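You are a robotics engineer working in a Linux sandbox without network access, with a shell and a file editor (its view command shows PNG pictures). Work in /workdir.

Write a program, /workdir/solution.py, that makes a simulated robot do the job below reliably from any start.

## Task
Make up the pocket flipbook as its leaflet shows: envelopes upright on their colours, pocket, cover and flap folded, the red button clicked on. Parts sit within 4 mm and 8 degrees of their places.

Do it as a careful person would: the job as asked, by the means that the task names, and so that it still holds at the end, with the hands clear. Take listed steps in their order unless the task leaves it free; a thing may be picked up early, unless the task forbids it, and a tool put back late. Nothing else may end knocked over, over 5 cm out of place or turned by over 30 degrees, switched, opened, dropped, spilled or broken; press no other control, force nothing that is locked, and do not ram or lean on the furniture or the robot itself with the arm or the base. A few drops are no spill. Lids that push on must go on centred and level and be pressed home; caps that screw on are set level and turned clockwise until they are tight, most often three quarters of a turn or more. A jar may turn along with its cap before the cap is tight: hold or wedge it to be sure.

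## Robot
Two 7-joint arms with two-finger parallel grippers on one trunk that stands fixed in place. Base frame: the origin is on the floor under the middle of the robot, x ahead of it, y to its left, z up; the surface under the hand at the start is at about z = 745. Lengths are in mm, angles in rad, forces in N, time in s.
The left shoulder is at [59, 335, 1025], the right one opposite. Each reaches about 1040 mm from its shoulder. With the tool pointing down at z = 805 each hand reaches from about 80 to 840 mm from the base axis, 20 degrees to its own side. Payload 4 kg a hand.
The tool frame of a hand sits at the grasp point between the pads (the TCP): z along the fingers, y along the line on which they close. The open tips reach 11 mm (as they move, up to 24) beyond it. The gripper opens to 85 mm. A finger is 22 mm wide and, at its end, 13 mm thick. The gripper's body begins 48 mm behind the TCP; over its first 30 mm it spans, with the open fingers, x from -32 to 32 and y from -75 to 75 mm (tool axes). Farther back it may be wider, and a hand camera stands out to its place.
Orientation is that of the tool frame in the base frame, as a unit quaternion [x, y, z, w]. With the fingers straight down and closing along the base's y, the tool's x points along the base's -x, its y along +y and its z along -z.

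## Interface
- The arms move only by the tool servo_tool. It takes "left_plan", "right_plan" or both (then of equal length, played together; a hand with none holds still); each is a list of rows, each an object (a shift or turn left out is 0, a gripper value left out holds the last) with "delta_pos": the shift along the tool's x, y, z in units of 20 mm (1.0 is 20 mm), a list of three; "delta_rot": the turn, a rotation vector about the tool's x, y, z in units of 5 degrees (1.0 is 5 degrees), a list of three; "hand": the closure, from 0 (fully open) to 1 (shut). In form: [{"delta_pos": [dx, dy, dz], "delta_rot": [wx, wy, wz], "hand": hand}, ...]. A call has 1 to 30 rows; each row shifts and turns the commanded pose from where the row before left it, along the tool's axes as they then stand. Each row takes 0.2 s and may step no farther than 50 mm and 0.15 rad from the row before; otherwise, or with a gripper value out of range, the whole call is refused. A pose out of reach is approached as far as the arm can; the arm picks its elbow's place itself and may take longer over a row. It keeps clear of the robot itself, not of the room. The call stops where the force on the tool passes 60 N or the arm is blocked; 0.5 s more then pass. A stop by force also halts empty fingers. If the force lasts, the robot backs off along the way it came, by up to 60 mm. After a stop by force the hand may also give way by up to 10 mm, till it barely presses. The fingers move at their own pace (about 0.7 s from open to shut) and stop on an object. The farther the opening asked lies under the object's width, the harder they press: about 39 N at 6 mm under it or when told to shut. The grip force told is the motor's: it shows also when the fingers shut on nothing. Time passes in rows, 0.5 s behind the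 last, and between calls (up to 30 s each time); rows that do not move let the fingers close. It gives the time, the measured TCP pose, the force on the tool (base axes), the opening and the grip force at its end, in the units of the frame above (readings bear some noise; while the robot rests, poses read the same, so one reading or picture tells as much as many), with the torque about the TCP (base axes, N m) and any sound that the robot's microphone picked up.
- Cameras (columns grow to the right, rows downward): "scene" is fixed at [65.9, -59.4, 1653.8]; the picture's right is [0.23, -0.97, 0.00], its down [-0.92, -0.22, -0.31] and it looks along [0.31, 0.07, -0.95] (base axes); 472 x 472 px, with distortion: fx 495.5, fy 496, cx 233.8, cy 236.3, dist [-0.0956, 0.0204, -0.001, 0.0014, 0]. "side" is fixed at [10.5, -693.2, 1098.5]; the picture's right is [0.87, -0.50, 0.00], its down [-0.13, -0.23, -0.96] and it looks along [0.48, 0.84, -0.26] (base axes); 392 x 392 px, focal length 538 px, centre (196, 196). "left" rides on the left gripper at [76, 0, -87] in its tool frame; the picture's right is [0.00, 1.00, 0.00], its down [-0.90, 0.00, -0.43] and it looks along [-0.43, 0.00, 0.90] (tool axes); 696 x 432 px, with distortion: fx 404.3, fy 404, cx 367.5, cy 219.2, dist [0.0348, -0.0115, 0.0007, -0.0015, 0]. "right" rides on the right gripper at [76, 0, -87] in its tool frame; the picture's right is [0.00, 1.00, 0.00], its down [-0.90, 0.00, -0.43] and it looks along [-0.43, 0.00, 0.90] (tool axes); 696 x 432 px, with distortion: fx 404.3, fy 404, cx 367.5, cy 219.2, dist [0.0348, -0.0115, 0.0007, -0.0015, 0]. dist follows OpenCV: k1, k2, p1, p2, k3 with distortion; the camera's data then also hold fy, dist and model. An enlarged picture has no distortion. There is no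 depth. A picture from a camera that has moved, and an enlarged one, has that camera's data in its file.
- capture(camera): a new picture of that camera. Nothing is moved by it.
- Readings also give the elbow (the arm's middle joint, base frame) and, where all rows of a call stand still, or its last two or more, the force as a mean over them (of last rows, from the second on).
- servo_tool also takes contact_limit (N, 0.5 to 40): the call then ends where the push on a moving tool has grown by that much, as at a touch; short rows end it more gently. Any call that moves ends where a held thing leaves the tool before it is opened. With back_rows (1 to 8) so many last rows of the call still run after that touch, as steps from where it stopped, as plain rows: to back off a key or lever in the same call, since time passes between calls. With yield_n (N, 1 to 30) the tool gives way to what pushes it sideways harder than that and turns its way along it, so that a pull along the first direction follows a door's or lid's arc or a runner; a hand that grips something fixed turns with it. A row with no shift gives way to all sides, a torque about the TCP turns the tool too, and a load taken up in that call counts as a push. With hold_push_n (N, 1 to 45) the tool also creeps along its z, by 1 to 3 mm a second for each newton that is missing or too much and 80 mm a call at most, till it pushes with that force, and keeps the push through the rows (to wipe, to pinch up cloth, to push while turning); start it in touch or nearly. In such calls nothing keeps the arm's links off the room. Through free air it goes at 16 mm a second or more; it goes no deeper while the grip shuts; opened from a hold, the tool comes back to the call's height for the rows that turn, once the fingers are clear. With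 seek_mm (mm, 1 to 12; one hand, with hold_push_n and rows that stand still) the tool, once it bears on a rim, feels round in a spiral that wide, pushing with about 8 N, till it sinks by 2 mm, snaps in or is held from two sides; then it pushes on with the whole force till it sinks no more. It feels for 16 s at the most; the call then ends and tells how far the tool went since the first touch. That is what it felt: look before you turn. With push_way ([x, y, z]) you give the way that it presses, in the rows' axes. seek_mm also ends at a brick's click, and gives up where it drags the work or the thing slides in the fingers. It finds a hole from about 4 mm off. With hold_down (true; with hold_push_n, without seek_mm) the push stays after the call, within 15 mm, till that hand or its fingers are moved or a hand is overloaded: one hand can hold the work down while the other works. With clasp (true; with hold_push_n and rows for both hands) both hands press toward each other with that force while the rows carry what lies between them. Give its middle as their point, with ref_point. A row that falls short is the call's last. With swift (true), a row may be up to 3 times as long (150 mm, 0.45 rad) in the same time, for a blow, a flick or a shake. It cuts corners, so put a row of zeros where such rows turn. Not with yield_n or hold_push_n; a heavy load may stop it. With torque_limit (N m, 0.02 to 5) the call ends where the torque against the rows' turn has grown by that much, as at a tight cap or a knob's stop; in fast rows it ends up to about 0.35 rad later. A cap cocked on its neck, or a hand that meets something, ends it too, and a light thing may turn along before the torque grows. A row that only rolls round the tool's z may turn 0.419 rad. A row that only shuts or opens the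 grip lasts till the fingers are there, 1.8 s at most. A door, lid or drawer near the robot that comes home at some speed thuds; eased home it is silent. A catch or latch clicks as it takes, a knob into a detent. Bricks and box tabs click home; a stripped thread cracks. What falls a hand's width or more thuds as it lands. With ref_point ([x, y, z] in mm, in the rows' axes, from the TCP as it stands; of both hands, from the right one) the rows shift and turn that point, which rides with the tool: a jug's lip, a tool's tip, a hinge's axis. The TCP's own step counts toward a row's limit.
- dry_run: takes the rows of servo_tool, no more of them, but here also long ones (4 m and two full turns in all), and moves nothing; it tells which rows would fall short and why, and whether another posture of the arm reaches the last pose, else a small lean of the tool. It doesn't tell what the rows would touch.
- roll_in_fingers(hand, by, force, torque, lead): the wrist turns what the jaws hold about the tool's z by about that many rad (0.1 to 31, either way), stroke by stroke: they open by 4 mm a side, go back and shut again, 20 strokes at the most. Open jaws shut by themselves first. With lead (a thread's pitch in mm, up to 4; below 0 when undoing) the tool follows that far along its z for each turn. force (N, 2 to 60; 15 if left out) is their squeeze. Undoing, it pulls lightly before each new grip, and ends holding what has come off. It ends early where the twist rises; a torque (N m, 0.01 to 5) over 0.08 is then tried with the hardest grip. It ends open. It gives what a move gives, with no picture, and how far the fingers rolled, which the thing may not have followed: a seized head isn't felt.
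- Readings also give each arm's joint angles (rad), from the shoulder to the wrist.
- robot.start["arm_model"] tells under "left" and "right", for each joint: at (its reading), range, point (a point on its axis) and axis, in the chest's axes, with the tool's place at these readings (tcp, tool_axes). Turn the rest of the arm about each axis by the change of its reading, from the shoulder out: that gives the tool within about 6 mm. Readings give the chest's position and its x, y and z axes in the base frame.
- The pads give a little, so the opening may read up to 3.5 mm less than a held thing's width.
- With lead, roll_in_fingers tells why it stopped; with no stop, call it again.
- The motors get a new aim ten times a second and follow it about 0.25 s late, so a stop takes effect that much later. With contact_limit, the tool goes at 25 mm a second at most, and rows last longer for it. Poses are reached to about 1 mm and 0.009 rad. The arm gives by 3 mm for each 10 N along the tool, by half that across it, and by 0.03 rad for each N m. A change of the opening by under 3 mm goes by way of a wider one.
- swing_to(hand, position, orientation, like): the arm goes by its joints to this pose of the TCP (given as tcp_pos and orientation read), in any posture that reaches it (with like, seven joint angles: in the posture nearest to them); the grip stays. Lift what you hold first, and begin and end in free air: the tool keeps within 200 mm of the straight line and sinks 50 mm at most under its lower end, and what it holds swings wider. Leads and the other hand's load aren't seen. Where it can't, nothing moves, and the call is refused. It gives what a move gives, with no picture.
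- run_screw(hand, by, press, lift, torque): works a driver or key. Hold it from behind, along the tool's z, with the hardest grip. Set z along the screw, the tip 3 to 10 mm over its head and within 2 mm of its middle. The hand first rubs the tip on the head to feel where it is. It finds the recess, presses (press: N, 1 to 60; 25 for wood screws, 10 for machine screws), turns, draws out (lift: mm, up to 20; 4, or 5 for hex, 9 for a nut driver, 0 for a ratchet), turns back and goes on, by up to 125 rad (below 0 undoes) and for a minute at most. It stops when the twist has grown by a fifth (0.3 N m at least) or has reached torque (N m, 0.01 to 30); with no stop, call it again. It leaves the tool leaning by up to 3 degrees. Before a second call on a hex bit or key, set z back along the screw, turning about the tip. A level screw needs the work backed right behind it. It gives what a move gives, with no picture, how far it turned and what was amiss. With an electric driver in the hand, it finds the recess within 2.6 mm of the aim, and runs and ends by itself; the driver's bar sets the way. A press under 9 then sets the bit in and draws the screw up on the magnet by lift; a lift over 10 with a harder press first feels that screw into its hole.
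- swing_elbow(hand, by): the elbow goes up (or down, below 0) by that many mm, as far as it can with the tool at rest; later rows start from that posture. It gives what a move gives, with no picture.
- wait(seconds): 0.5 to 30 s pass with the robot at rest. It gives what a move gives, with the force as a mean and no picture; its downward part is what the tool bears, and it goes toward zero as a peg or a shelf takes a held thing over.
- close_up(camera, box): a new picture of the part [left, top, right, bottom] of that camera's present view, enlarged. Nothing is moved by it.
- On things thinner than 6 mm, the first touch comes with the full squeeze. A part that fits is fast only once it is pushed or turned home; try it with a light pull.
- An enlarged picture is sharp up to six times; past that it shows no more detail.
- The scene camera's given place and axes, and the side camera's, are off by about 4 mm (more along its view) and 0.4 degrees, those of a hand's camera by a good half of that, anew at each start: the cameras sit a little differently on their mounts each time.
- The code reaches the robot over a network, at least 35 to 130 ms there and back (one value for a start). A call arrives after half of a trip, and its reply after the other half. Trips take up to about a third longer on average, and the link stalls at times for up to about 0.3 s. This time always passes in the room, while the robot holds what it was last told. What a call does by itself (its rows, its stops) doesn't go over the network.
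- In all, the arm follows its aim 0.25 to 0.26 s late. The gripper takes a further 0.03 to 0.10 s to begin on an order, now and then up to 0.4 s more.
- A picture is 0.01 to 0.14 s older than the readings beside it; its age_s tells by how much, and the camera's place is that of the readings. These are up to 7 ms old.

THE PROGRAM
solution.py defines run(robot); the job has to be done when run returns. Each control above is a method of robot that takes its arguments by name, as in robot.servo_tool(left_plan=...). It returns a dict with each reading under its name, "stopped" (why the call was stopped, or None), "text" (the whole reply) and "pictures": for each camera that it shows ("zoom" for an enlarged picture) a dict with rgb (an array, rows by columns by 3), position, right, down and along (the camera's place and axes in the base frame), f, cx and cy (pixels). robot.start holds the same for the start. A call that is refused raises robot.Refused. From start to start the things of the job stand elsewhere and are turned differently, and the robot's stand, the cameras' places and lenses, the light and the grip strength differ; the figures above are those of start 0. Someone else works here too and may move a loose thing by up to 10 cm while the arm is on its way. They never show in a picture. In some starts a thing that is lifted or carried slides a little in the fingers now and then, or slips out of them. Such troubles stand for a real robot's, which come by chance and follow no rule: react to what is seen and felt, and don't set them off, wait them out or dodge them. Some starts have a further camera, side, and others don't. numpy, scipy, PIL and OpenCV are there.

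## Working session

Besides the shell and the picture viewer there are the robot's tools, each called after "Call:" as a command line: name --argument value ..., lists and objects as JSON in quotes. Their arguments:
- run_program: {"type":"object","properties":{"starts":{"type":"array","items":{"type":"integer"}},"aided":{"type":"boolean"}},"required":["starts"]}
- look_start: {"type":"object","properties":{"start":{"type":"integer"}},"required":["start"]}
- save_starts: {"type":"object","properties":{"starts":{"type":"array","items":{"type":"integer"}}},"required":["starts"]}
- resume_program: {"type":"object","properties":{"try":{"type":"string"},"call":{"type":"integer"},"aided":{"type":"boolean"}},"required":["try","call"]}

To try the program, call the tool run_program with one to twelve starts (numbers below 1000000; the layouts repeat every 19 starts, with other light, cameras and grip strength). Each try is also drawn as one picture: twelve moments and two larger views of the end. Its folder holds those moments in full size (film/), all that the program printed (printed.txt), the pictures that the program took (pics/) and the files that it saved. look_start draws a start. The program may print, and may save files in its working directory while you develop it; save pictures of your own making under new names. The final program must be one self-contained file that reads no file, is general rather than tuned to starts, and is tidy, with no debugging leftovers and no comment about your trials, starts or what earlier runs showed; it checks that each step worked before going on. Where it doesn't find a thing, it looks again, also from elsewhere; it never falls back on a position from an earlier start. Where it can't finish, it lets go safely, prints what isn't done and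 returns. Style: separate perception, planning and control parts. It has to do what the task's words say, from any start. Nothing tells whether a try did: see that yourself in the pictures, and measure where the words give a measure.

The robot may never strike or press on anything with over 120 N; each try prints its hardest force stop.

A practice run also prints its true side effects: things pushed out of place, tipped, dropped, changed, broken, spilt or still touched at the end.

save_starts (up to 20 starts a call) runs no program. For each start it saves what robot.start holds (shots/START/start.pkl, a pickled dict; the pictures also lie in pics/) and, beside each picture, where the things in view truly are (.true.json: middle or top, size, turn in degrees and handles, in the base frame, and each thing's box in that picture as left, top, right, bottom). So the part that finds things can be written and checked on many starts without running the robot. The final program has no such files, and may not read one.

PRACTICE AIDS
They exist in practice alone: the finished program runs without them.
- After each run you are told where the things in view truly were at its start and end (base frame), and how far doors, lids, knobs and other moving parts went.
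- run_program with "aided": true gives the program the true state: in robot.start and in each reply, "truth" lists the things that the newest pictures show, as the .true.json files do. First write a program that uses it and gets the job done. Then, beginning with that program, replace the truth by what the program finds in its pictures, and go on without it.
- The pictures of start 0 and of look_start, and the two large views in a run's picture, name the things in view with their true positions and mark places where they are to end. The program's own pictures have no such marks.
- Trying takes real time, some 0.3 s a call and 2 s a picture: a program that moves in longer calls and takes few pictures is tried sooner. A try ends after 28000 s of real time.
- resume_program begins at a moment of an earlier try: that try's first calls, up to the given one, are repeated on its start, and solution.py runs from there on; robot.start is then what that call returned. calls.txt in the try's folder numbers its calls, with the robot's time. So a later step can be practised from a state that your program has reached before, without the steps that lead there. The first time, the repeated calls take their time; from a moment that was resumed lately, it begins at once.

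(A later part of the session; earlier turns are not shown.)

View /workdir/runs/078_start105/film.png

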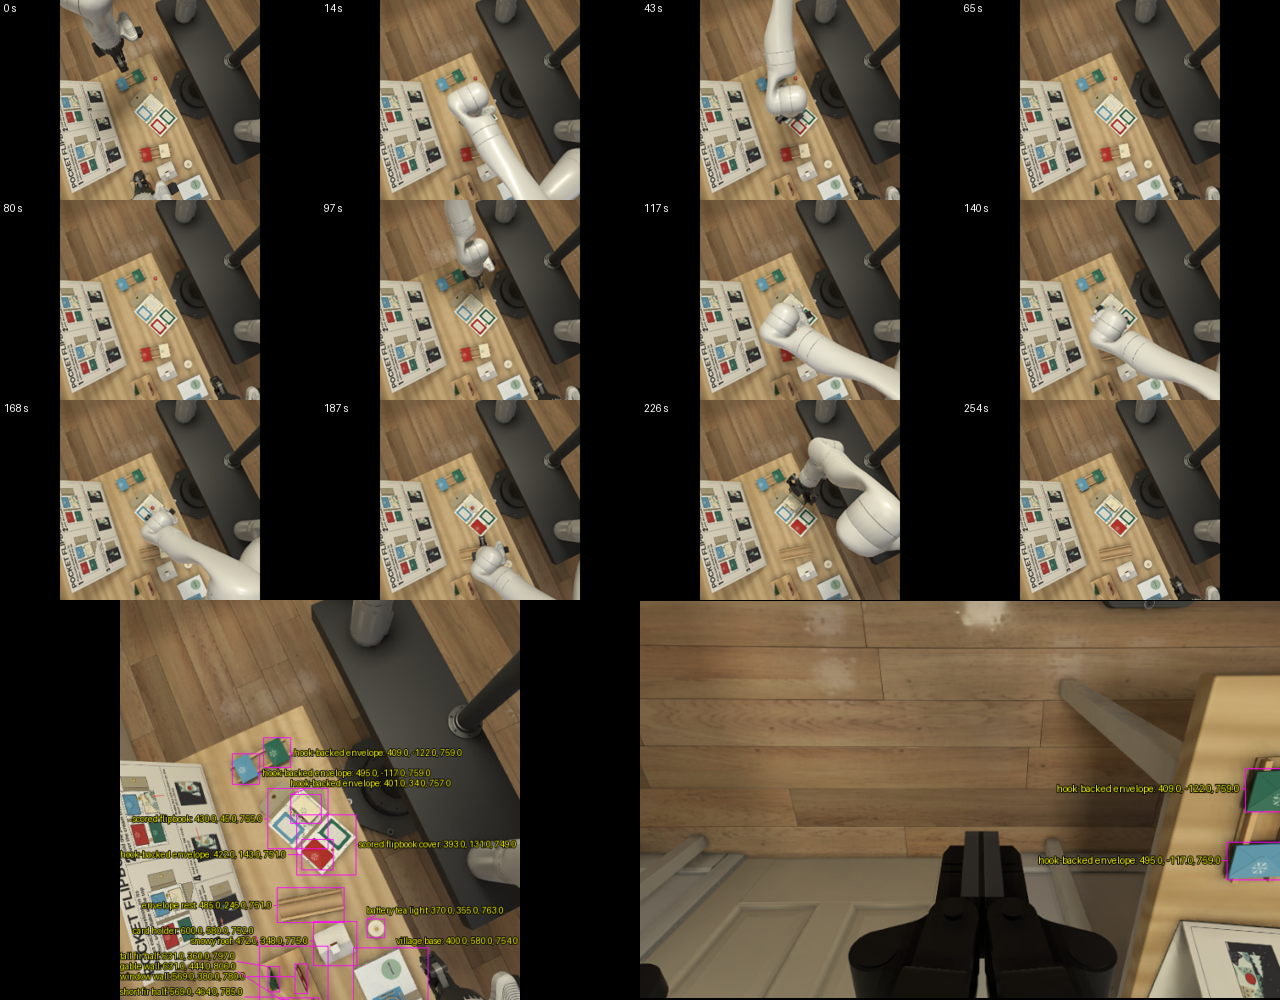

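```bash
cd /workdir && wc -l src/*.py && cat src/f_job.py
```

```text
  163 src/a_geom.py
  159 src/b_view.py
  284 src/b_w_fit.py
  139 src/c_kin.py
   36 src/d_hand.py
  372 src/d_plan.py
  208 src/e_ctl.py
  141 src/f_find.py
  456 src/f_job.py
   83 src/x_dev.py
 2041 total


class Job:
    """The leaflet's steps."""

    def __init__(self, robot):
        self.room = Room()
        self.body = Body(robot, self.room)
        self.finder = Finder(robot, self.body, self.room)
        self.eyes, self.planner = self.finder.eyes, self.body.planner
        self.left, self.right = self.body.arms.values()
        self.goal, self.flap_azimuth = None, None
        self.carrier, self.taken_at, self.span = None, None, None

    @property
    def book(self):
        return self.finder.book

    def steps(self):
        return [("finding the parts", self.finder.survey), ("making room", self.make_room),
                *[("the " + LABELS[colour], partial(self.put_envelope, colour)) for colour in COLOURS],
                ("the pocket", self.fold_pocket), ("the cover", self.fold_cover), ("the flap", self.fold_flap),
                ("the button", self.put_button), ("the last check", self.inspect)]

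    def let_go(self):
        """Put back what is carried, and take both hands away."""
        if self.carrier:
            with suppress(Failed):
                self.body.approach(self.carrier, self.taken_at, None)
            self.carrier.touch(-100 * UP, 2, 4)
            self.release()
        for arm in (self.left, self.right):
            self.body.rise(arm, 70)
        for arm in (self.left, self.right):
            self.body.park(arm)

    # ---------------------------------------------------------------- taking things

    def reach_for(self, name, plan, hands=HANDS):
        """Bring a hand over a thing and see it from there. plan(thing) gives (hand, grip, span, later poses)."""
        for _ in range(6):
            guess = self.finder.things[name]
            hand, grip, span, later = plan(guess)
            arm = self.body.make_way(hand, hands)
            self.body.travel(arm, [backed(grip, 75), grip, *later], span + GRIP_PLAY)
            if not self.finder.see(name, self.eyes.view(hand)):
                self.finder.find(name, hands)
                continue
            thing = self.finder.things[name]
            distance, turned = guess.offset(thing)
            if distance < (4 if name in self.finder.lifted else 12) and turned < 15 \
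                    and abs(thing.height - guess.height) < 4:
                return arm, thing.pose(guess.local_pose(grip)), span
        raise Failed(f"the hand did not get over the {LABELS[name]}")

    def take(self, name, arm, grip, span):
        """Come down to a grip, close the fingers and lift; True if they then hold the thing."""
        arm.go(backed(grip, 22), step=25)
        if not self.finder.still_there(name, self.eyes.view(arm.name)):
            return False
        if name == "button":
            self.close_on_button(arm, grip)
        else:
            grip = self.close_on_envelope(arm, grip, span, 3 * (name in self.finder.lifted))
        self.finder.lifted.add(name)
        if arm.holds(span) and not arm.shift(22 * UP, step=8) and arm.holds(span):
            self.carrier, self.taken_at, self.span = arm, grip, span
            return True
        arm.grip(span + GRIP_PLAY)
        self.planner.balked.append(grip)
        return False

    def close_on_button(self, arm, grip):
        if not arm.go(grip, step=5, contact_limit=3):
            arm.settle(grip)
            arm.grip(0)

    def close_on_envelope(self, arm, grip, span, doubt):
        """Close at a grip, or deeper by `doubt` if there is room; gives the grip that it came to.

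        Where the ground is in the way, the fingers skim it and squeeze gently, lest they climb the envelope.
        One of them then holds the book down while the other peels the envelope off.
        """
        growth = tip_reach(span) - tip_reach(arm.width)
        if not arm.go(backed(grip, -doubt - growth), step=5, contact_limit=2.5):
            grip = backed(grip, -doubt / 2)
            arm.settle(grip)
            arm.grip(span - 4)
        elif (grip[0] - arm.pos) @ grip[1][:, 2] + growth < 7:
            arm.level()
            arm.go(backed((arm.aim, arm.aim_rot), growth - 0.3))
            arm.grip(span - 3)
            if arm.holds(span):
                arm.rock(np.sign((self.book.at([-45, 0, 0]) - arm.pos) @ arm.rot[:, 1]), 9, turn_step=0.03)
        return grip

    def still_carried(self, name):
        """Whether the thing is still between the fingers; if not, it is expected under the hand."""
        arm = self.carrier
        if not arm.holds(self.span):
            turned = Rotation.from_matrix(arm.rot @ self.taken_at[1].T).as_euler("zyx", degrees=True)[0]
            self.finder.things[name] = Frame(*arm.pos[:2], self.finder.things[name].yaw + turned, 30)
            self.carrier = None
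        return bool(self.carrier)

    def release(self, play=GRIP_PLAY):
        self.carrier.grip(self.span + play)
        self.body.rise(self.carrier)
        self.carrier = None

    # ---------------------------------------------------------------- making room

    def make_room(self, insist=False):
        """Put the book and the button where both hands can get at them. A hemmed-in button waits, unless it can't."""
        if not self.goal or self.goal.offset(self.book)[0] > 20:
            self.goal, self.flap_azimuth = self.planner.book_place(self.book)
        goal, azimuth = self.goal, self.flap_azimuth
        for _ in range(6):
            place = self.planner.button_place(self.finder.things["button"], self.book, goal, azimuth)
            if place and (insist or self.staging_grip(self.finder.things["button"], place)[0] < 10):
                self.move_button(place)
            elif (not place and np.any(np.array(goal.offset(self.book)) > (3, 2))
                  and self.planner.book_cost(self.book, azimuth) > self.planner.book_cost(goal, azimuth) + 2):
                self.slide_book(goal)
                self.finder.find_book()
            else:
                return

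    def staging_grip(self, button, place):
        waiting = [thing for thing in self.finder.things.values() if thing.height == REST_TOP]
        return self.planner.button_grip(HANDS, [button, place], 0,
                                        open_book_blocks(self.book) + envelope_blocks(waiting))

    def move_button(self, place):
        def plan(button):
            _, hand, azimuth = self.staging_grip(button, place)
            grip, goal = (over_button(frame.origin, azimuth, 0) for frame in (button, place))
            return hand, grip, BUTTON_WIDTH, [goal]

        arm, grip, span = self.reach_for("button", plan)
        if self.take("button", arm, grip, span):
            goal = place.origin + grip[0] - self.finder.things["button"].origin, grip[1]
            arm.follow([raised(grip, 28), raised(goal, 28), raised(goal, 6)], step=20)
            if self.still_carried("button"):
                arm.touch(-14 * UP, 2)
                self.release()
                self.finder.things["button"] = place
        self.finder.find("button")

    def slide_book(self, goal):
        """Drag the book along the table with two fingertips on its back."""
        book = self.book
        hand, grip = self.planner.slide_grip(book, goal)
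        arm = self.body.make_way(hand)
        self.body.approach(arm, book.pose(grip), FULL_OPEN, [goal.pose(grip)], above=22)
        self.finder.see_book(self.eyes.view(hand))
        if book.offset(self.book)[0] < 5 and arm.touch(-28 * UP, 2):
            drag, turned = goal.at(grip[0]) - book.at(grip[0]), wrap(goal.yaw - book.yaw)
            lag, turn_lag = 1.5 * drag / max(1, np.linalg.norm(drag)), np.clip(1.5 * turned, -3.5, 3.5)
            arm.level()
            arm.press(6, along=[drag + lag], turned=turned + turn_lag)
            self.finder.book = goal
        self.body.rise(arm)

    # ---------------------------------------------------------------- the envelopes

    def put_envelope(self, colour):
        def plan(envelope):
            target = self.finder.slot(colour)
            clinging = any(envelope.offset(self.finder.slot(patch))[0] < 25 for patch in COLOURS)
            hand, grip, span = self.planner.envelope_grip(envelope, target, self.finder.ground(colour), clinging)
            return hand, envelope.pose(grip), span, [target.pose(grip)]

        for _ in range(8):
            arm, *grip = self.reach_for(colour, plan)
            distance, turned = self.finder.things[colour].offset(self.finder.slot(colour))
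            laid = distance < 2.5 and turned < 4 or self.take(colour, arm, *grip) and self.lay_envelope(arm, colour)
            if laid and self.press_envelope(arm, colour):
                return
        raise Failed(f"the {LABELS[colour]} did not come to lie on its colour")

    def lay_envelope(self, arm, colour):
        """Carry an envelope to its colour and let it down; True if that was done."""
        def in_hand(points):
            return arm.pos + (points - grip[0]) @ grip[1] @ arm.rot.T

        grip = self.finder.things[colour].local_pose(self.taken_at)
        lookout = self.book.moved(*(31 * grip[1][:2, 0] - [45, 0]), 0, 35).pose(grip)
        for pose in (lookout, raised(lookout, 50)):
            arm.go(pose, step=25)
            if not self.still_carried(colour):
                return False
            view = self.eyes.view(arm.name)
            view.hide(in_hand(box_points((-31, 31), (-25, 25), (0, 3), 4)), 4)
            if self.finder.see_book(view):
                break
        position, axes = self.finder.slot(colour).pose(grip)
        arm.follow([(position + 32 * UP, axes), (position + 13 * UP, axes)], step=20)
        snowflake = find_snowflake(self.eyes.view(arm.name), colour, in_hand(SNOWFLAKE), 14)
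        if not self.still_carried(colour):
            return False
        slid = np.zeros(3) if snowflake is None else snowflake - in_hand(SNOWFLAKE)
        arm.settle((position - slid + 8 * UP, axes), step=10)
        arm.touch(-15 * UP, 2)
        self.release(7)
        self.finder.things[colour] = self.finder.slot(colour)
        return True

    def envelope_offset(self, colour, view):
        """How far the snowflake lies from where it belongs."""
        wanted = self.finder.slot(colour).at(SNOWFLAKE)
        snowflake = find_snowflake(view, colour, wanted, 12)
        return np.inf if snowflake is None else np.linalg.norm(snowflake - wanted)

    def press_envelope(self, arm, colour):
        view = self.eyes.view(arm.name)
        self.finder.see_book(view)
        if self.envelope_offset(colour, view) > 3.2:
            return False
        arm.grip(0)
        arm.go(tips_at(self.finder.slot(colour).at([0, 0, 10]), arm.aim_rot), step=15)
        arm.touch(-16 * UP, 3)
        arm.press(9)
        self.body.rise(arm)
        return True

    # ---------------------------------------------------------------- the folds

    def way(self, poses):
        return [self.book.pose(pose) for pose in poses]

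    def fold_pocket(self):
        """The left hand holds the book; the right one folds the pocket and keeps it down."""
        for _ in range(3):
            self.finder.find("button")
            self.finder.find_book()
            self.make_room(insist=True)
            self.body.approach(self.body.make_way("left"), self.book.pose(BOOK_HOLD), 0, above=12)
            if self.envelope_offset("cream", self.eyes.view("left")) < 6:
                self.left.hold(22, 20)
                self.sweep_pocket()
                self.left.shift(10 * UP, step=2)
                for view in self.finder.views_of_book(["left"]):
                    if self.finder.see_book(view) and shows_pocket_folded(view, self.book):
                        return
            self.let_go()
        raise Failed("the pocket did not fold over")

    def sweep_pocket(self):
        """Lift the pocket's edge with the side of a fingertip, and push the pocket over."""
        book, right = self.book, self.right
        self.body.approach(right, book.pose(POCKET_START), 0, self.way([POCKET_HOLD, FLAP_HOLD]))
        right.settle(book.pose(POCKET_START), step=4)
        if right.touch(16 * book.v, 2, 1):
            right.press(2.5, book.v, POCKET.arc(20, 50, 3) @ book.rot.T, lead=2)
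        right.follow(self.way(POCKET_STAND), step=5)
        self.square_gusset()
        right.follow(self.way(POCKET_SWEEP), step=5)
        right.hold(22)

    def square_gusset(self):
        """Bear on the foot of the upright pocket and draw it up, so that it bends on both of its scores."""
        right, inward = self.right, self.book.v
        right.touch(-6 * UP, 1.5, 1)
        right.press(7, inward, lead=7)
        start = right.pos
        for lift in (2, 2, 0.7, 0.5, 0.5, 0.5):
            if (right.pos - start) @ inward < POCKET.strip - 0.8:
                right.press(7, inward, [lift * UP], step=1, lead=0)

    def crease(self, arm, fold, pose, opening, angles, later):
        """Slide a fingertip along the table to a panel's edge and lift the edge, so that the panel stays raised."""
        book = self.book
        self.body.approach(arm, book.pose(pose), opening, self.way(later))
        arm.touch(-14 * UP, 1.5)
        inward = -book.rot @ fold.out
        arm.press(1.5, along=[(10 + 0.14 * fold.point(0, angles[0], fold.length, 0)[2]) * inward], step=2, lead=0)
        arm.press(2.5, inward, fold.arc(*angles, 8) @ book.rot.T, step=fold.length / 14, lead=1)

    def land(self, arm, fold, way, force, height, rubs):
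        """Lay a raised panel on the pin with the shut fingers; True once their tips have sunk to a height.

        A panel that stays on top of the pin is rubbed inward by each of `rubs` in turn, and at last let up again.
        """
        inward = -self.book.rot @ fold.out
        arm.follow(way, step=2.5, contact_limit=3)
        arm.aim_rot = way[-1][1]
        arm.press(force, lead=6)
        start = arm.pos
        for rub in rubs:
            if arm.tip[2] > TABLE + height:
                arm.press(force, along=[1.2 * (rub - (arm.pos - start) @ inward) * inward], step=0.4, lead=1)
        if arm.tip[2] < TABLE + height:
            return True
        arm.follow(way[-3::-1], step=3)
        return False

    def fold_cover(self):
        """The left hand stands the cover and its spine up, lays the cover on the pin and keeps it down."""
        left, right = self.left, self.right
        self.pinch_cover()
        left.follow(self.way(SPINE_BEND), step=3)
        right.shift(12 * UP, step=3)
        right.go(self.book.pose(raised(POCKET_TIP_HOLD, 8)), step=4)
        right.hold(14)
        left.grip(40)
        left.go(backed((left.aim, left.aim_rot), 46), step=10)
        left.follow(self.way(COVER_ROUND), step=12, width=0)
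        left.trim()
        left.follow(self.way(COVER_SWEEP), step=5, contact_limit=2.5)
        right.shift(5 * UP, step=2)
        right.follow(self.way(POCKET_LEAVE), step=4)
        right.hold(14, 24)
        if not any(self.land(left, COVER, self.way(COVER_LAND), 7, 11.3, COVER_RUBS) for _ in range(3)):
            raise Failed("the cover's hole did not go on the stud")
        left.press(COVER_PRESS, stay=True)

    def pinch_cover(self):
        """Get a finger under the cover, raise it, and take it between the fingers."""
        left = self.left
        for _ in range(3):
            if self.finder.cover_angle < 15:
                self.crease(left, COVER, COVER_CREASE, 64, (self.finder.cover_angle, 74), [COVER_FORK, COVER_HOLD])
                left.shift(10 * self.book.rot @ COVER.along(70), step=4)
            else:
                self.body.approach(left, self.book.pose(COVER_RETURN[0]), 50, self.way([COVER_FORK, COVER_HOLD]))
            left.follow(self.way(COVER_RETURN), step=15, width=50)
            left.trim()
            left.follow(self.way(COVER_RAISE), step=5, contact_limit=5)
            left.trim()
            left.grip(0)
            if left.width > 3:
                return
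            self.body.rise(left, 100)
            any(map(self.finder.see_book, self.finder.views_of_book(["left"])))
        raise Failed("the cover did not come between the fingers")

    def fold_flap(self):
        """The right hand stands the flap and its wing up, lays the flap on the pin and keeps it down."""
        right, sweep = self.right, flap_sweep(self.flap_azimuth)
        for _ in range(4):
            flap_is_down = right.tip[2] < TABLE + 11
            right.shift(10 * UP, step=3)
            self.follow_pin()
            if flap_is_down:
                self.crease(right, FLAP, FLAP_CREASE, 44, (8, 72), [FLAP_UPRIGHT])
            else:
                self.body.approach(right, self.book.pose(FLAP_CREASE), 44, self.way([FLAP_UPRIGHT]), above=4)
            self.square_wing()
            self.follow_pin()
            self.body.approach(right, self.book.pose(sweep[0]), 0, self.way(sweep[1:]))
            right.settle(self.book.pose(sweep[0]), step=10)
            if self.land(right, FLAP, self.way(flap_landing(self.flap_azimuth)), 6, 15, FLAP_RUBS) \
                    and shows_book_shut(self.eyes.view("left"), self.book):
                right.press(8, stay=True)
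                self.left.shift(12 * UP, step=3)
                return
        raise Failed("the flap's hole did not go on the stud")

    def square_wing(self):
        """Bear on the foot of the raised flap, and carry it round till the wing stands upright."""
        right, book = self.right, self.book
        right.go(book.pose(FLAP_FOOT), step=4)
        right.touch(-6 * UP, 1.5, 1)
        right.press(3, -book.u, FLAP.arc(12, 90, 10, FLAP.strip) @ book.rot.T, step=2, lead=7)
        right.shift(10 * book.u, step=4)
        self.body.rise(right)

    def follow_pin(self):
        """Look at the pin, and take the book to have shifted with it."""
        near = self.book.at(PIN)
        for pose in (None, *self.way(PIN_LOOKS)):
            if pose:
                self.body.travel(self.right, [pose], 50)
            pin = find_pin(self.eyes.view("right" if pose else "left", near), near, 10)
            if pin is not None:
                self.finder.book = Frame(*(self.book.origin + pin - near)[:2], self.book.yaw)
                return
        raise Failed("the stud does not show")

    # ---------------------------------------------------------------- the button

    def put_button(self):
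        left = self.left
        press = self.book.pose(button_press(self.flap_azimuth))

        def plan(button):
            _, hand, azimuth = self.planner.button_grip(["left"], [button], BUTTON_LEAN, closed_book_blocks(self.book),
                                                        self.body.beside(left), press)
            return hand, over_button(button.origin, azimuth, BUTTON_LEAN), BUTTON_WIDTH, [press]

        for _ in range(5):
            _, grip, span = self.reach_for("button", plan, ["left"])
            foot = grip[1].T @ (self.finder.things["button"].origin - grip[0])
            if self.take("button", left, grip, span) and self.click_button(press, foot * [1, 0, 1]):
                self.release()
                return
        raise Failed("the button did not click on")

    def click_button(self, press, foot):
        """Carry the button, whose foot is at a point of the tool's axes, to the pin and press it on."""
        left, axes = self.left, press[1]
        self.body.travel(left, [raised(press, 45), press])
        for height in (25, 32, 20):
            left.settle(raised(press, height), step=10)
            if not self.still_carried("button"):
                return False
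            near, position = self.book.at(PIN), left.pos + left.rot @ foot
            view = self.eyes.view("left", near + 8 * UP, 35)
            view.free[:] = 1
            pin = find_pin(view, near, 10)
            button = measure_button(view, Frame(*position[:2], 0, position[2] - TABLE), held=True)
            if pin is not None and button:
                foot = left.rot.T @ (button.origin - left.pos)
                return self.feel_for_pin((np.r_[pin[:2], TABLE + PIN[2] + 3] - axes @ foot, axes), foot)
        raise Failed("the stud and the button do not show")

    def feel_for_pin(self, start, foot):
        """Let the button down at one spot after another round a pose, and press where it sinks; True at the click."""
        left = self.left
        left.clicked = False
        for offset in PROBES:
            left.settle((start[0] + offset, start[1]), within=0.3, step=5)
            left.touch(-14 * UP, 2.5, 1)
            if left.clicked or (left.pos + left.rot @ foot)[2] - TABLE < PIN[2] - 2.5:
                left.press(10, lead=5)
                if left.clicked:
                    return True
            left.go((np.r_[left.aim[:2], start[0][2]], start[1]), step=3)
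            if not self.still_carried("button"):
                return False
        raise Failed("the button did not find the stud")

    def inspect(self):
        """With the hands off, see that the book stays shut and the button on its pin."""
        self.let_go()
        seat = self.book.moved(*PIN[:2], 0, BUTTON_SEAT)
        for view in self.finder.views_of_book(HANDS):
            button = measure_button(view, seat)
            if button and button.offset(seat)[0] < 10 and shows_book_shut(view, self.book):
                return self.let_go()
        raise Failed("the book does not show shut and buttoned")


def run(robot):
    job = Job(robot)
    steps = job.steps()
    for done, (_, step) in enumerate(steps):
        try:
            step()
        except (Failed, robot.Refused) as error:
            print(f"Stopped, as {error}. Not done: {', '.join(name for name, _ in steps[done:])}.")
            with suppress(Failed, robot.Refused):
                job.let_go()
            return
    print("The flipbook is made up.")
```

```bash
cd /workdir && cat src/d_plan.py
```

```text
def fork(point, axes, width, fold):
    """The pose of open fingers whose outer one, seen from the book, has its inner tip at a point."""
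    return point - axes @ [0, np.sign(axes[:, 1] @ fold.out) * width / 2, tip_reach(width)], axes


def behind(fold, axes, strip_angle, angle, reach, side):
    """The pose in which the shut fingers touch a panel's outside."""
    tips = np.array([[x, y, z] for x in (-9, 9) for y, z in ((-5, 24), (5, 24), (-12.5, 17.5), (12.5, 17.5))])
    depth = ((tips @ axes.T - lowest_tip(axes)) @ fold.along(angle + 90)).max()
    return pressing(fold.point(strip_angle, angle, reach, side, -0.5 - depth), axes)


def pinching(strip_angle, angle):
    """The pose in which the fingers pinch the raised cover."""
    return tips_at(COVER.point(strip_angle, angle, 50, COVER_SIDE, 1.6), tool(0, 90 - angle, 180))


def over_button(point, azimuth, lean):
    """The pose that holds the button with its foot at a point; the wrist and its camera lean toward the azimuth."""
    return tips_at(np.asarray(point, float) + 4.8 * UP, tool(azimuth + 90, lean, azimuth))


def over_envelope(roll=0, pitch=0, aside=0):
    """The pose that grips an envelope, in its frame, with the tips just under it; and the opening that it then has."""
    span, axes = ENVELOPE[roll // 90 % 2], tool(roll, pitch, 90)
    return tips_at(aside * axes[:, 0] - GRIP_DEPTH * UP, axes, span), span


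def finger_room(pose, span, play, ground):
    """How far each finger could go under an envelope's underside, standing this wide of it, till it met the ground."""
    x, y, z = ((ground - pose[0]) @ pose[1]).T
    beyond = np.array([-y, y]) - (span + play) / 2
    room = z - tip_reach(span) + GRIP_DEPTH + 6.5 * (beyond > PAD + 1)
    return np.where((np.abs(x) < 12.5) & (beyond > 1) & (beyond < 14), room, 4).min(1).clip(max=4)


def looking_at(point, azimuth, height=135.0):
    """An upright pose above a point, with the camera toward an azimuth."""
    return np.array([*point[:2], TABLE + height]), tool(azimuth + 90)


def parked(model):
    return looking_at([330, 430 * model.outward], 180, 275)


def calibration_poses(outward, turned):
    """Poses over the book, in its frame: the camera on the hand's own side, upright and leaning, and then in front."""
    side = 90 + 95 * outward + turned
    return [(np.array([-30, 0, 135]), tool(side + 90)), backed(tips_at([-30, 0, 0], tool(side + 90, 22, side)), 80),
            (np.array([-30, 0, 135]), tool(5 * outward + turned))]


def flap_axes(azimuth):
    """The right hand's axes as it lays the flap down and holds it, leaning far out of the button's way."""
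    return tool(azimuth + 112, 40, azimuth)


# The hands' axes, places and ways at the book, in its frame. A panel's state is (strip's angle, panel's angle).
POCKET_SIDE, COVER_SIDE, SWEEP_SIDE, FLAP_SIDE, FLAP_HOLD_SIDE = 33.0, 30.0, 42.0, -22.0, -37.0
POCKET_AXES, SWEEP_AXES = tool(75, 32, 0), tool(-7, 32, 173)
BOOK_HOLD = pressing([-4, 35, 4], tool(0, 25, 180))

POCKET_START = pressing([POCKET_SIDE, -119.5, 2.5], tool(75, 12, 0))
POCKET_STAND, POCKET_SWEEP = (
    [pressing(POCKET.point(strip, angle, reach, side) - 13.5 * V, tool(75, lean, 0)) for angle, reach, side, lean in way]
    for strip, way in ((10, ((90, 18, 33, 12), (90, 2, 33, 12))),
                       (90, ((105, 12, 32, 14), (120, 22, 30, 22), (135, 30, 28, 30), (150, 37, 28, 32),
                             (166, 44, 28, 32)))))
POCKET_HOLD = pressing([28, -31, 5], POCKET_AXES)
POCKET_TIP_HOLD = pressing([50, -40, 4], POCKET_AXES)
POCKET_LEAVE = [pressing(point, POCKET_AXES) for point in ([56, -42, 6], [66, -42, 16], [72, -35, 18], [72, 20, 18])]
FLAP_HOLD = pressing([72, 20, 1], POCKET_AXES)

COVER_CREASE = fork(np.array([-141, COVER_SIDE, 0]), tool(0, 8, 180), 64, COVER)
COVER_RETURN, COVER_RAISE = (
    [fork(COVER.point(0, angle, reach, COVER_SIDE), tool(0, 25, 180), 50, COVER) for angle, reach in way]
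    for way in (((55, 102), (30, 100), (6, 92)), ((10, 72), (25, 66), (40, 62), (52, 58))))
COVER_FORK = COVER_RETURN[-1]
COVER_RAISE.append(pinching(10, 86))
SPINE_BEND = [pinching(*state) for state in ((4, 104), (30, 100), (55, 100), (80, 100), (97, 100), (52, 98))]
COVER_ROUND, COVER_SWEEP, COVER_LAND = (
    [behind(COVER, SWEEP_AXES, *state, SWEEP_SIDE) for state in way] for way in (
        ((50, 80, 103), (50, 55, 100), (50, 52, 66), (50, 70, 54), (55, 90, 52)),
        ((62, 105, 52), (66, 115, 50), (72, 125, 48), (78, 135, 45), (84, 145, 41), (88, 152, 39), (92, 158, 37),
         (94, 162, 37)),
        ((94, 163, 30), (95, 175, 30), (95, 189, 30))))
COVER_HOLD = pressing([-13, SWEEP_SIDE, 10], SWEEP_AXES)
COVER_RUBS, FLAP_RUBS = (1.5, 3, 4.5, 6, 8), (-1, -2, -3, 1.5, 3)
COVER_PRESS = 9.0  # Much more, or a corner of the finger instead of its level edge, unhooks the envelope underneath.

PIN_LOOKS = [tips_at([u, v, 80], tool(roll, 20, 0)) for u, v, roll in ((65, -12, 75), (60, -35, 50), (80, -12, 75))]
FLAP_CREASE, FLAP_FOOT, FLAP_UPRIGHT = (fork(np.array([u, FLAP_SIDE, z]), tool(0, 16, 0), 44, FLAP)
                                        for u, z in ((95.5, 0), (58, 4), (43, 10)))
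FLAP_AZIMUTHS = (-90, -105, -120)

GRIP_PLAY, GRIP_DEPTH, BUTTON_LEAN = 9.0, 2.5, 17.0
BUTTON_WIDTH = 2 * BUTTON_RADIUS
ENVELOPE_GRIPS = [*product((0, 180), (0, 7, -7, -14), [0]), *product((90, 270), [0], [0]),
                  *product(range(0, 360, 90), [0], (-11, 11))]
PROBES = [np.zeros(3)] + [radius * heading(angle + 12 * radius) for radius in (2.2, 4) for angle in range(0, 360, 60)]


def flap_sweep(azimuth):
    return [pressing(point, flap_axes(azimuth)) for point in ([80, FLAP_HOLD_SIDE, 22], [21, FLAP_HOLD_SIDE, 13])]


def flap_landing(azimuth):
    return [behind(FLAP, flap_axes(azimuth), *state, FLAP_HOLD_SIDE) for state in (
        (50, 80, 14), (62, 100, 15), (75, 120, 16), (86, 140, 18), (93, 152, 20), (95, 160, 21), (94, 170, 21),
        (92, 185, 21))]


def button_press(azimuth):
    """The left hand's pose with the button home, while the right one holds the flap leaning toward the azimuth."""
    return over_button([*PIN[:2], BUTTON_SEAT], azimuth + 195, BUTTON_LEAN)


def stations(azimuth):
    """The runs of poses that the folding takes, as (hand, opening, poses)."""
    return [("left", 0, [BOOK_HOLD, COVER_HOLD]), ("left", 64, [COVER_CREASE]), ("left", 50, [COVER_FORK]),
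            ("right", 0, [POCKET_START, POCKET_HOLD, FLAP_HOLD]), ("right", 44, [FLAP_CREASE, FLAP_UPRIGHT]),
            ("right", 0, flap_sweep(azimuth)), ("left", 18, [button_press(azimuth)])]


def thinned(points, gap):
    return points[np.unique(np.round(points / gap), axis=0, return_index=True)[1]]


@lru_cache(None)
def working_space(azimuth):
    """Points of the space that the hands take up during the folding, in the book's frame."""
    points = np.vstack([skin(pose, width) for _, width, poses in stations(azimuth) for pose in poses])
    low = points[:, 2] < 30
    return np.vstack([thinned(points[low], 3), thinned(points[~low & (points[:, 2] < LEAFLET_HEIGHT)], 14)])


def open_book_blocks(book):
    """The open book as blocks: (frame of the middle, half width, half depth, height)."""
    return [(book.moved(-46, 0), 89, 60, 10), (book.moved(65, 0), 23, 45, 14), (book.moved(27, -80), 11, 19, 13),
            (book.moved(0, -69), 39, 9, 6), (book.moved(*PIN[:2]), 5, 5, PIN[2])]


def closed_book_blocks(book):
    return [(book, 45, 62, PIN[2])]


def button_blocks(button):
    return [(button, BUTTON_RADIUS, BUTTON_RADIUS, BUTTON_HEIGHT)]


def envelope_blocks(envelopes):
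    return [(Frame(*envelope.origin[:2], envelope.yaw), ENVELOPE[0] / 2, ENVELOPE[1] / 2, envelope.height + ENVELOPE_THICK)
            for envelope in envelopes]


def block_gap(points, blocks):
    gaps = [np.linalg.norm(np.maximum(beyond, 0), axis=1) + np.minimum(beyond.max(1), 0)
            for frame, *size in blocks for beyond in [np.abs(frame.local(points)) - size]]
    return min((gap.min() for gap in gaps), default=np.inf)


def footprint(blocks):
    return np.vstack([frame.at(edges(corners(2 * width, 2 * depth))[0][::3]) for frame, width, depth, _ in blocks])


def shortfall(gap, wanted):
    return max(0.0, wanted - gap)


class Room:
    """What stands round the book: the rests, the leaflet, and a kit of tall parts left of the left rest."""

    def __init__(self):
        self.leaflet, self.rests, self.kit, self.table = None, [], [], None

    def furnish(self, book, envelopes, button):
        leaflet = self.leaflet
        self.rests = [(Frame(*e.origin[:2], e.yaw), 26, 40, REST_TOP) for e in envelopes if e.height == REST_TOP]
        known = [footprint(open_book_blocks(book) + button_blocks(button) + self.rests)]
        left = [frame.origin for frame, *_ in self.rests if book.local(frame.origin)[0] < -40]
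        if left:
            self.kit = [(Frame(*np.mean(left, 0)[:2], (leaflet or book).yaw).moved(-260, 50), 200, 220, 120)]
        if leaflet:
            known.append(leaflet.at([[-LEAFLET_WIDTH / 2, 0, 0], [LEAFLET_WIDTH / 2, 0, 0]]))
        self.table = ConvexHull(np.vstack(known)[:, :2]).equations

    def gap(self, points, more=()):
        gap = block_gap(points, [*self.rests, *more])
        if self.leaflet:
            u, v, z = self.leaflet.local(points).T
            cos, sin, _ = heading(LEAFLET_LEAN)
            beyond = [np.abs(u) - LEAFLET_WIDTH / 2, z * sin - v * cos, z - LEAFLET_HEIGHT, v - 200]
            gap = min(gap, np.max(beyond, 0).min() - LEAFLET_DOUBT)
        return gap

    def overhang(self, points):
        """How far points lie outside the part of the table that is known from the things on it."""
        return max(0.0, (np.atleast_2d(points)[:, :2] @ self.table[:, :2].T + self.table[:, 2]).max())


class Planner:
    """Chooses places, grips and routes."""

    def __init__(self, models, room):
        self.models, self.room = models, room
        self.balked = []

    def book_cost(self, book, azimuth):
        strain = sum(self.models[hand].strain([book.pose(pose) for pose in poses])
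                     for hand, _, poses in stations(azimuth))
        return (strain + 2 * shortfall(self.room.gap(book.at(working_space(azimuth))), 7)
                + 2 * shortfall(self.room.gap(footprint(open_book_blocks(book)) + 6 * UP), 3)
                + 0.5 * self.room.overhang(book.at([[-145, 30, 0], [100, -22, 0], [-43, -60, 0], [43, -60, 0]])))

    def book_place(self, book):
        """Where near its place the book leaves both hands room and reach, and the flap hand's lean for it."""
        def cost(move):
            u, v, yaw, azimuth = move
            if np.hypot(u, v) > 38 or abs(yaw) > 22 or azimuth not in FLAP_AZIMUTHS:
                return np.inf
            return (self.book_cost(book.moved(u, v, yaw), azimuth) + 0.02 * np.hypot(u, v) + 0.06 * abs(yaw)
                    - 0.02 * azimuth)

        cost = lru_cache(None)(cost)
        best = (0, 0, 0, FLAP_AZIMUTHS[1])
        for size in (12, 6, 3):
            steps = [np.array([size * u, size * v, 0, 0]) for u in (-1, 0, 1) for v in (-1, 0, 1)]
            steps += [sign * np.array(step) for sign in (1, -1) for step in ([0, 0, size // 3 * 2, 0], [0, 0, 0, 15])]
            while (better := min((tuple(best + step) for step in steps), key=cost)) != best \
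                    and cost(better) < cost(best):
                best = better
        stay = min(((0, 0, 0, azimuth) for azimuth in FLAP_AZIMUTHS), key=cost)
        if cost(stay) < cost(best) + 2:
            best = stay
        return book.moved(*best[:3]), int(best[3])

    def slide_grip(self, book, goal):
        """The hand, and its pose in the book's frame, that can drag the book to a goal."""
        def cost(choice):
            hand, grip = choice
            poses = [frame.pose(grip) for frame in (book, goal)]
            return (self.models[hand].strain([raised(poses[0], 80), *poses])
                    + sum(shortfall(self.room.gap(skin(pose, FULL_OPEN)[::5]), 10) for pose in poses))

        return min(product(HANDS, [tips_at([-5, 0, CARD_TOP], tool(roll), FULL_OPEN) for roll in (-90, 90)]), key=cost)

    def balks(self, pose):
        """How many grips like this one have failed."""
        return sum(np.linalg.norm(position - pose[0]) < 8 and angle_between(axes, pose[1]) < 0.5
                   for position, axes in self.balked)

    def envelope_grip(self, envelope, target, ground, clinging):
        """The hand, its pose in the envelope's frame, and its span, that suit both the envelope and its place.

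        An envelope that may cling to a patch is rather taken across its depth, as it can then be peeled off.
        """
        def rooms(grip, span):
            return (finger_room(envelope.pose(grip), span, play, ground) for play in (GRIP_PLAY, 0))

        def cost(choice):
            hand, (roll, pitch, aside) = choice
            model, (grip, span) = self.models[hand], over_envelope(roll, pitch, aside)
            pick, place = envelope.pose(grip), target.pose(grip)
            opened, closed = rooms(grip, span)
            room = min(*opened, *closed)
            return (model.strain([raised(pick, 75), pick, place]) - 0.004 * model.outward * pick[0][1]
                    + 2 * (roll != 0) + 0.3 * abs(pitch) + 0.1 * abs(aside) + 6 * self.balks(pick)
                    + 2 * shortfall(room, 2) + 10 * shortfall(room, -0.5) + 8 * shortfall(min(closed - opened), -0.5)
                    + 5 * shortfall(finger_room(place, span, 0, ground).min(), -4)
                    + 8 * (clinging and span == ENVELOPE[0])
                    + shortfall(self.room.gap(skin(pick, span + GRIP_PLAY)[::5] + 15 * UP), 3))

        ground = np.vstack([ground, Frame(*envelope.origin[:2], 0).at(sheet(120, 120, 0))])
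        hand, style = min(product(self.models, ENVELOPE_GRIPS), key=cost)
        grip, span = over_envelope(*style)
        return hand, backed(grip, np.clip(GRIP_DEPTH - np.min([*rooms(grip, span)]), 0, GRIP_DEPTH)), span

    def look(self, point, hands, side, other=None):
        """A hand and a pose from which it sees a point well, rather with the camera toward an azimuth than not."""
        def cost(choice):
            hand, azimuth, lean = choice
            pose = view_pose(azimuth, lean)
            crowd = shortfall(other.query(skin(pose, 60)[::5])[0].min(), 25) if other else 0
            model = self.models[hand]
            return (model.strain([pose]) + 0.02 * abs(wrap(azimuth - side)) + 0.2 * lean + 2 * crowd
                    + 2 * shortfall(self.room.gap(skin(pose, 60)[::5]), 20) - 0.004 * model.outward * point[1])

        def view_pose(azimuth, lean):
            return backed(tips_at([*point[:2], TABLE], tool(azimuth + 90, lean, azimuth)), 125)

        hand, azimuth, lean = min(product(hands, range(45, 316, 45), (0, 20)), key=cost)
        return hand, view_pose(azimuth, lean)

    def button_grip(self, hands, places, lean, blocks, other=None, then=None):
        """(cost, hand, azimuth) of the best grip on the button at each of `places` in turn."""
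        def cost(hand, azimuth):
            poses = [over_button(place.origin, azimuth, lean) for place in places]
            points = np.vstack([skin(pose, BUTTON_WIDTH + GRIP_PLAY) for pose in poses])
            total = self.models[hand].strain(poses + [then] if then else poses)
            total -= 0.003 * self.models[hand].outward * places[0].origin[1] * (len(hands) - 1)
            total += 2 * shortfall(self.room.gap(points, blocks + self.room.kit), 5)
            total += 6 * self.balks(poses[0])
            if other:
                total += 2 * shortfall(other.query(points[::3], distance_upper_bound=30)[0].min(), 20)
            return total + 0.3 * angle_between(poses[0][1], then[1] if then else tool(270))

        return min((cost(hand, azimuth), hand, azimuth) for hand in hands for azimuth in range(0, 360, 15))

    def button_place(self, button, book, goal, azimuth):
        """Where the button is out of the folding's way and in the left hand's reach at the end; None if it is so now."""
        right = self.models["right"]
        sweep = [goal.pose(pose) for pose in flap_sweep(azimuth)]
        posture = right.posture(*sweep[-1], right.best_swivel(sweep)[0])
        holder = cKDTree(skin(sweep[-1], 0) if posture is None else right.body(posture, 0))
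        hands, press = goal.at(working_space(azimuth)), goal.pose(button_press(azimuth))

        def crowding(place, margin):
            point = place.at([[0, 0, 5]])
            return 2 * (shortfall(block_gap(hands, button_blocks(place)), 8)
                        + shortfall(self.room.gap(point, open_book_blocks(book) + open_book_blocks(goal)), margin))

        def reach(place):
            return self.button_grip(["left"], [place], BUTTON_LEAN, closed_book_blocks(goal), holder, press)[0]

        best, best_cost = None, crowding(button, 13) + reach(button) - 3 + shortfall(60, goal.local(button.origin)[0])
        spots = [goal.moved(u, v) for u in range(-190, -9, 15) for v in (85, 100, 115, -85, -100, -115)]
        for place in sorted(spots, key=lambda spot: np.linalg.norm(spot.origin - goal.at([-80, 90, 0]))):
            cost = crowding(place, 22) + 2 * self.room.overhang(place.origin)
            if best_cost > 1 and cost < best_cost and (cost := cost + reach(place)) < best_cost:
                best, best_cost = Frame(*place.origin[:2], 0), cost
        return best

    def swivels(self, hand, joints, poses, other):
        """The few swivels of the elbow that suit a run of poses best, coming from these joint angles."""
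        model, costs = self.models[hand], {}
        for swivel in range(-20, 81, 10):
            ease = model.ease_along(poses, swivel)
            if ease > -0.2:
                postures = [model.posture(*pose, swivel) for pose in poses]
                forearm = np.vstack([model.forearm(posture) for posture in postures])
                gap = min(self.room.gap(forearm, self.room.kit), other.query(forearm, distance_upper_bound=40)[0].min())
                costs[swivel] = (60 * shortfall(ease, 0.4) + shortfall(gap, 30) + 0.04 * abs(swivel - 30)
                                 + 2 * np.abs(postures[0] - joints).max())
        return sorted(costs, key=costs.get)[:3]

    def routes(self, hand, joints, width, poses, other):
        """Ways through the air to the first of the poses, as lists of (pose, posture), the safest first."""
        model = self.models[hand]

        def clearances(postures):
            points = np.vstack([model.body(posture, width)[::4] for posture in postures])
            return np.array([self.room.gap(points), block_gap(points, self.room.kit), points[:, 2].min() - TABLE - PIN[2],
                             other.query(points, distance_upper_bound=30)[0].min()])

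        off, tight = model.refined(joints, backed(model.forward(joints)[:2], 80)), []
        for swivel in self.swivels(hand, joints, poses, other):
            goal, over, park = (model.reaching(pose, swivel) for pose in (poses[0], raised(poses[0], 90), parked(model)))
            aside = [np.r_[park[:4], wrist[4:]] for wrist in (joints, goal)]
            ends = clearances([joints, goal])
            for via in ([], [over], [off], [off, over], [off, *aside, over], [*aside, over], aside):
                if all(model.ease(posture) > -0.2 for posture in via):
                    way = [(model.forward(posture)[:2], posture) for posture in via] + [(poses[0], goal)]
                    gaps = clearances(np.vstack([np.linspace(a, b, int(np.abs(b - a).max() / 0.15) + 3)
                                                 for a, b in zip([joints, *via], [*via, goal])]))
                    lack = np.max(np.minimum(ends - 2, 15) - gaps)
                    if lack <= 0:
                        yield way
                    elif np.all(gaps > np.minimum(ends - 6, 0)):
                        tight.append((lack, way))
        yield from (way for _, way in sorted(tight, key=lambda item: item[0]))
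```

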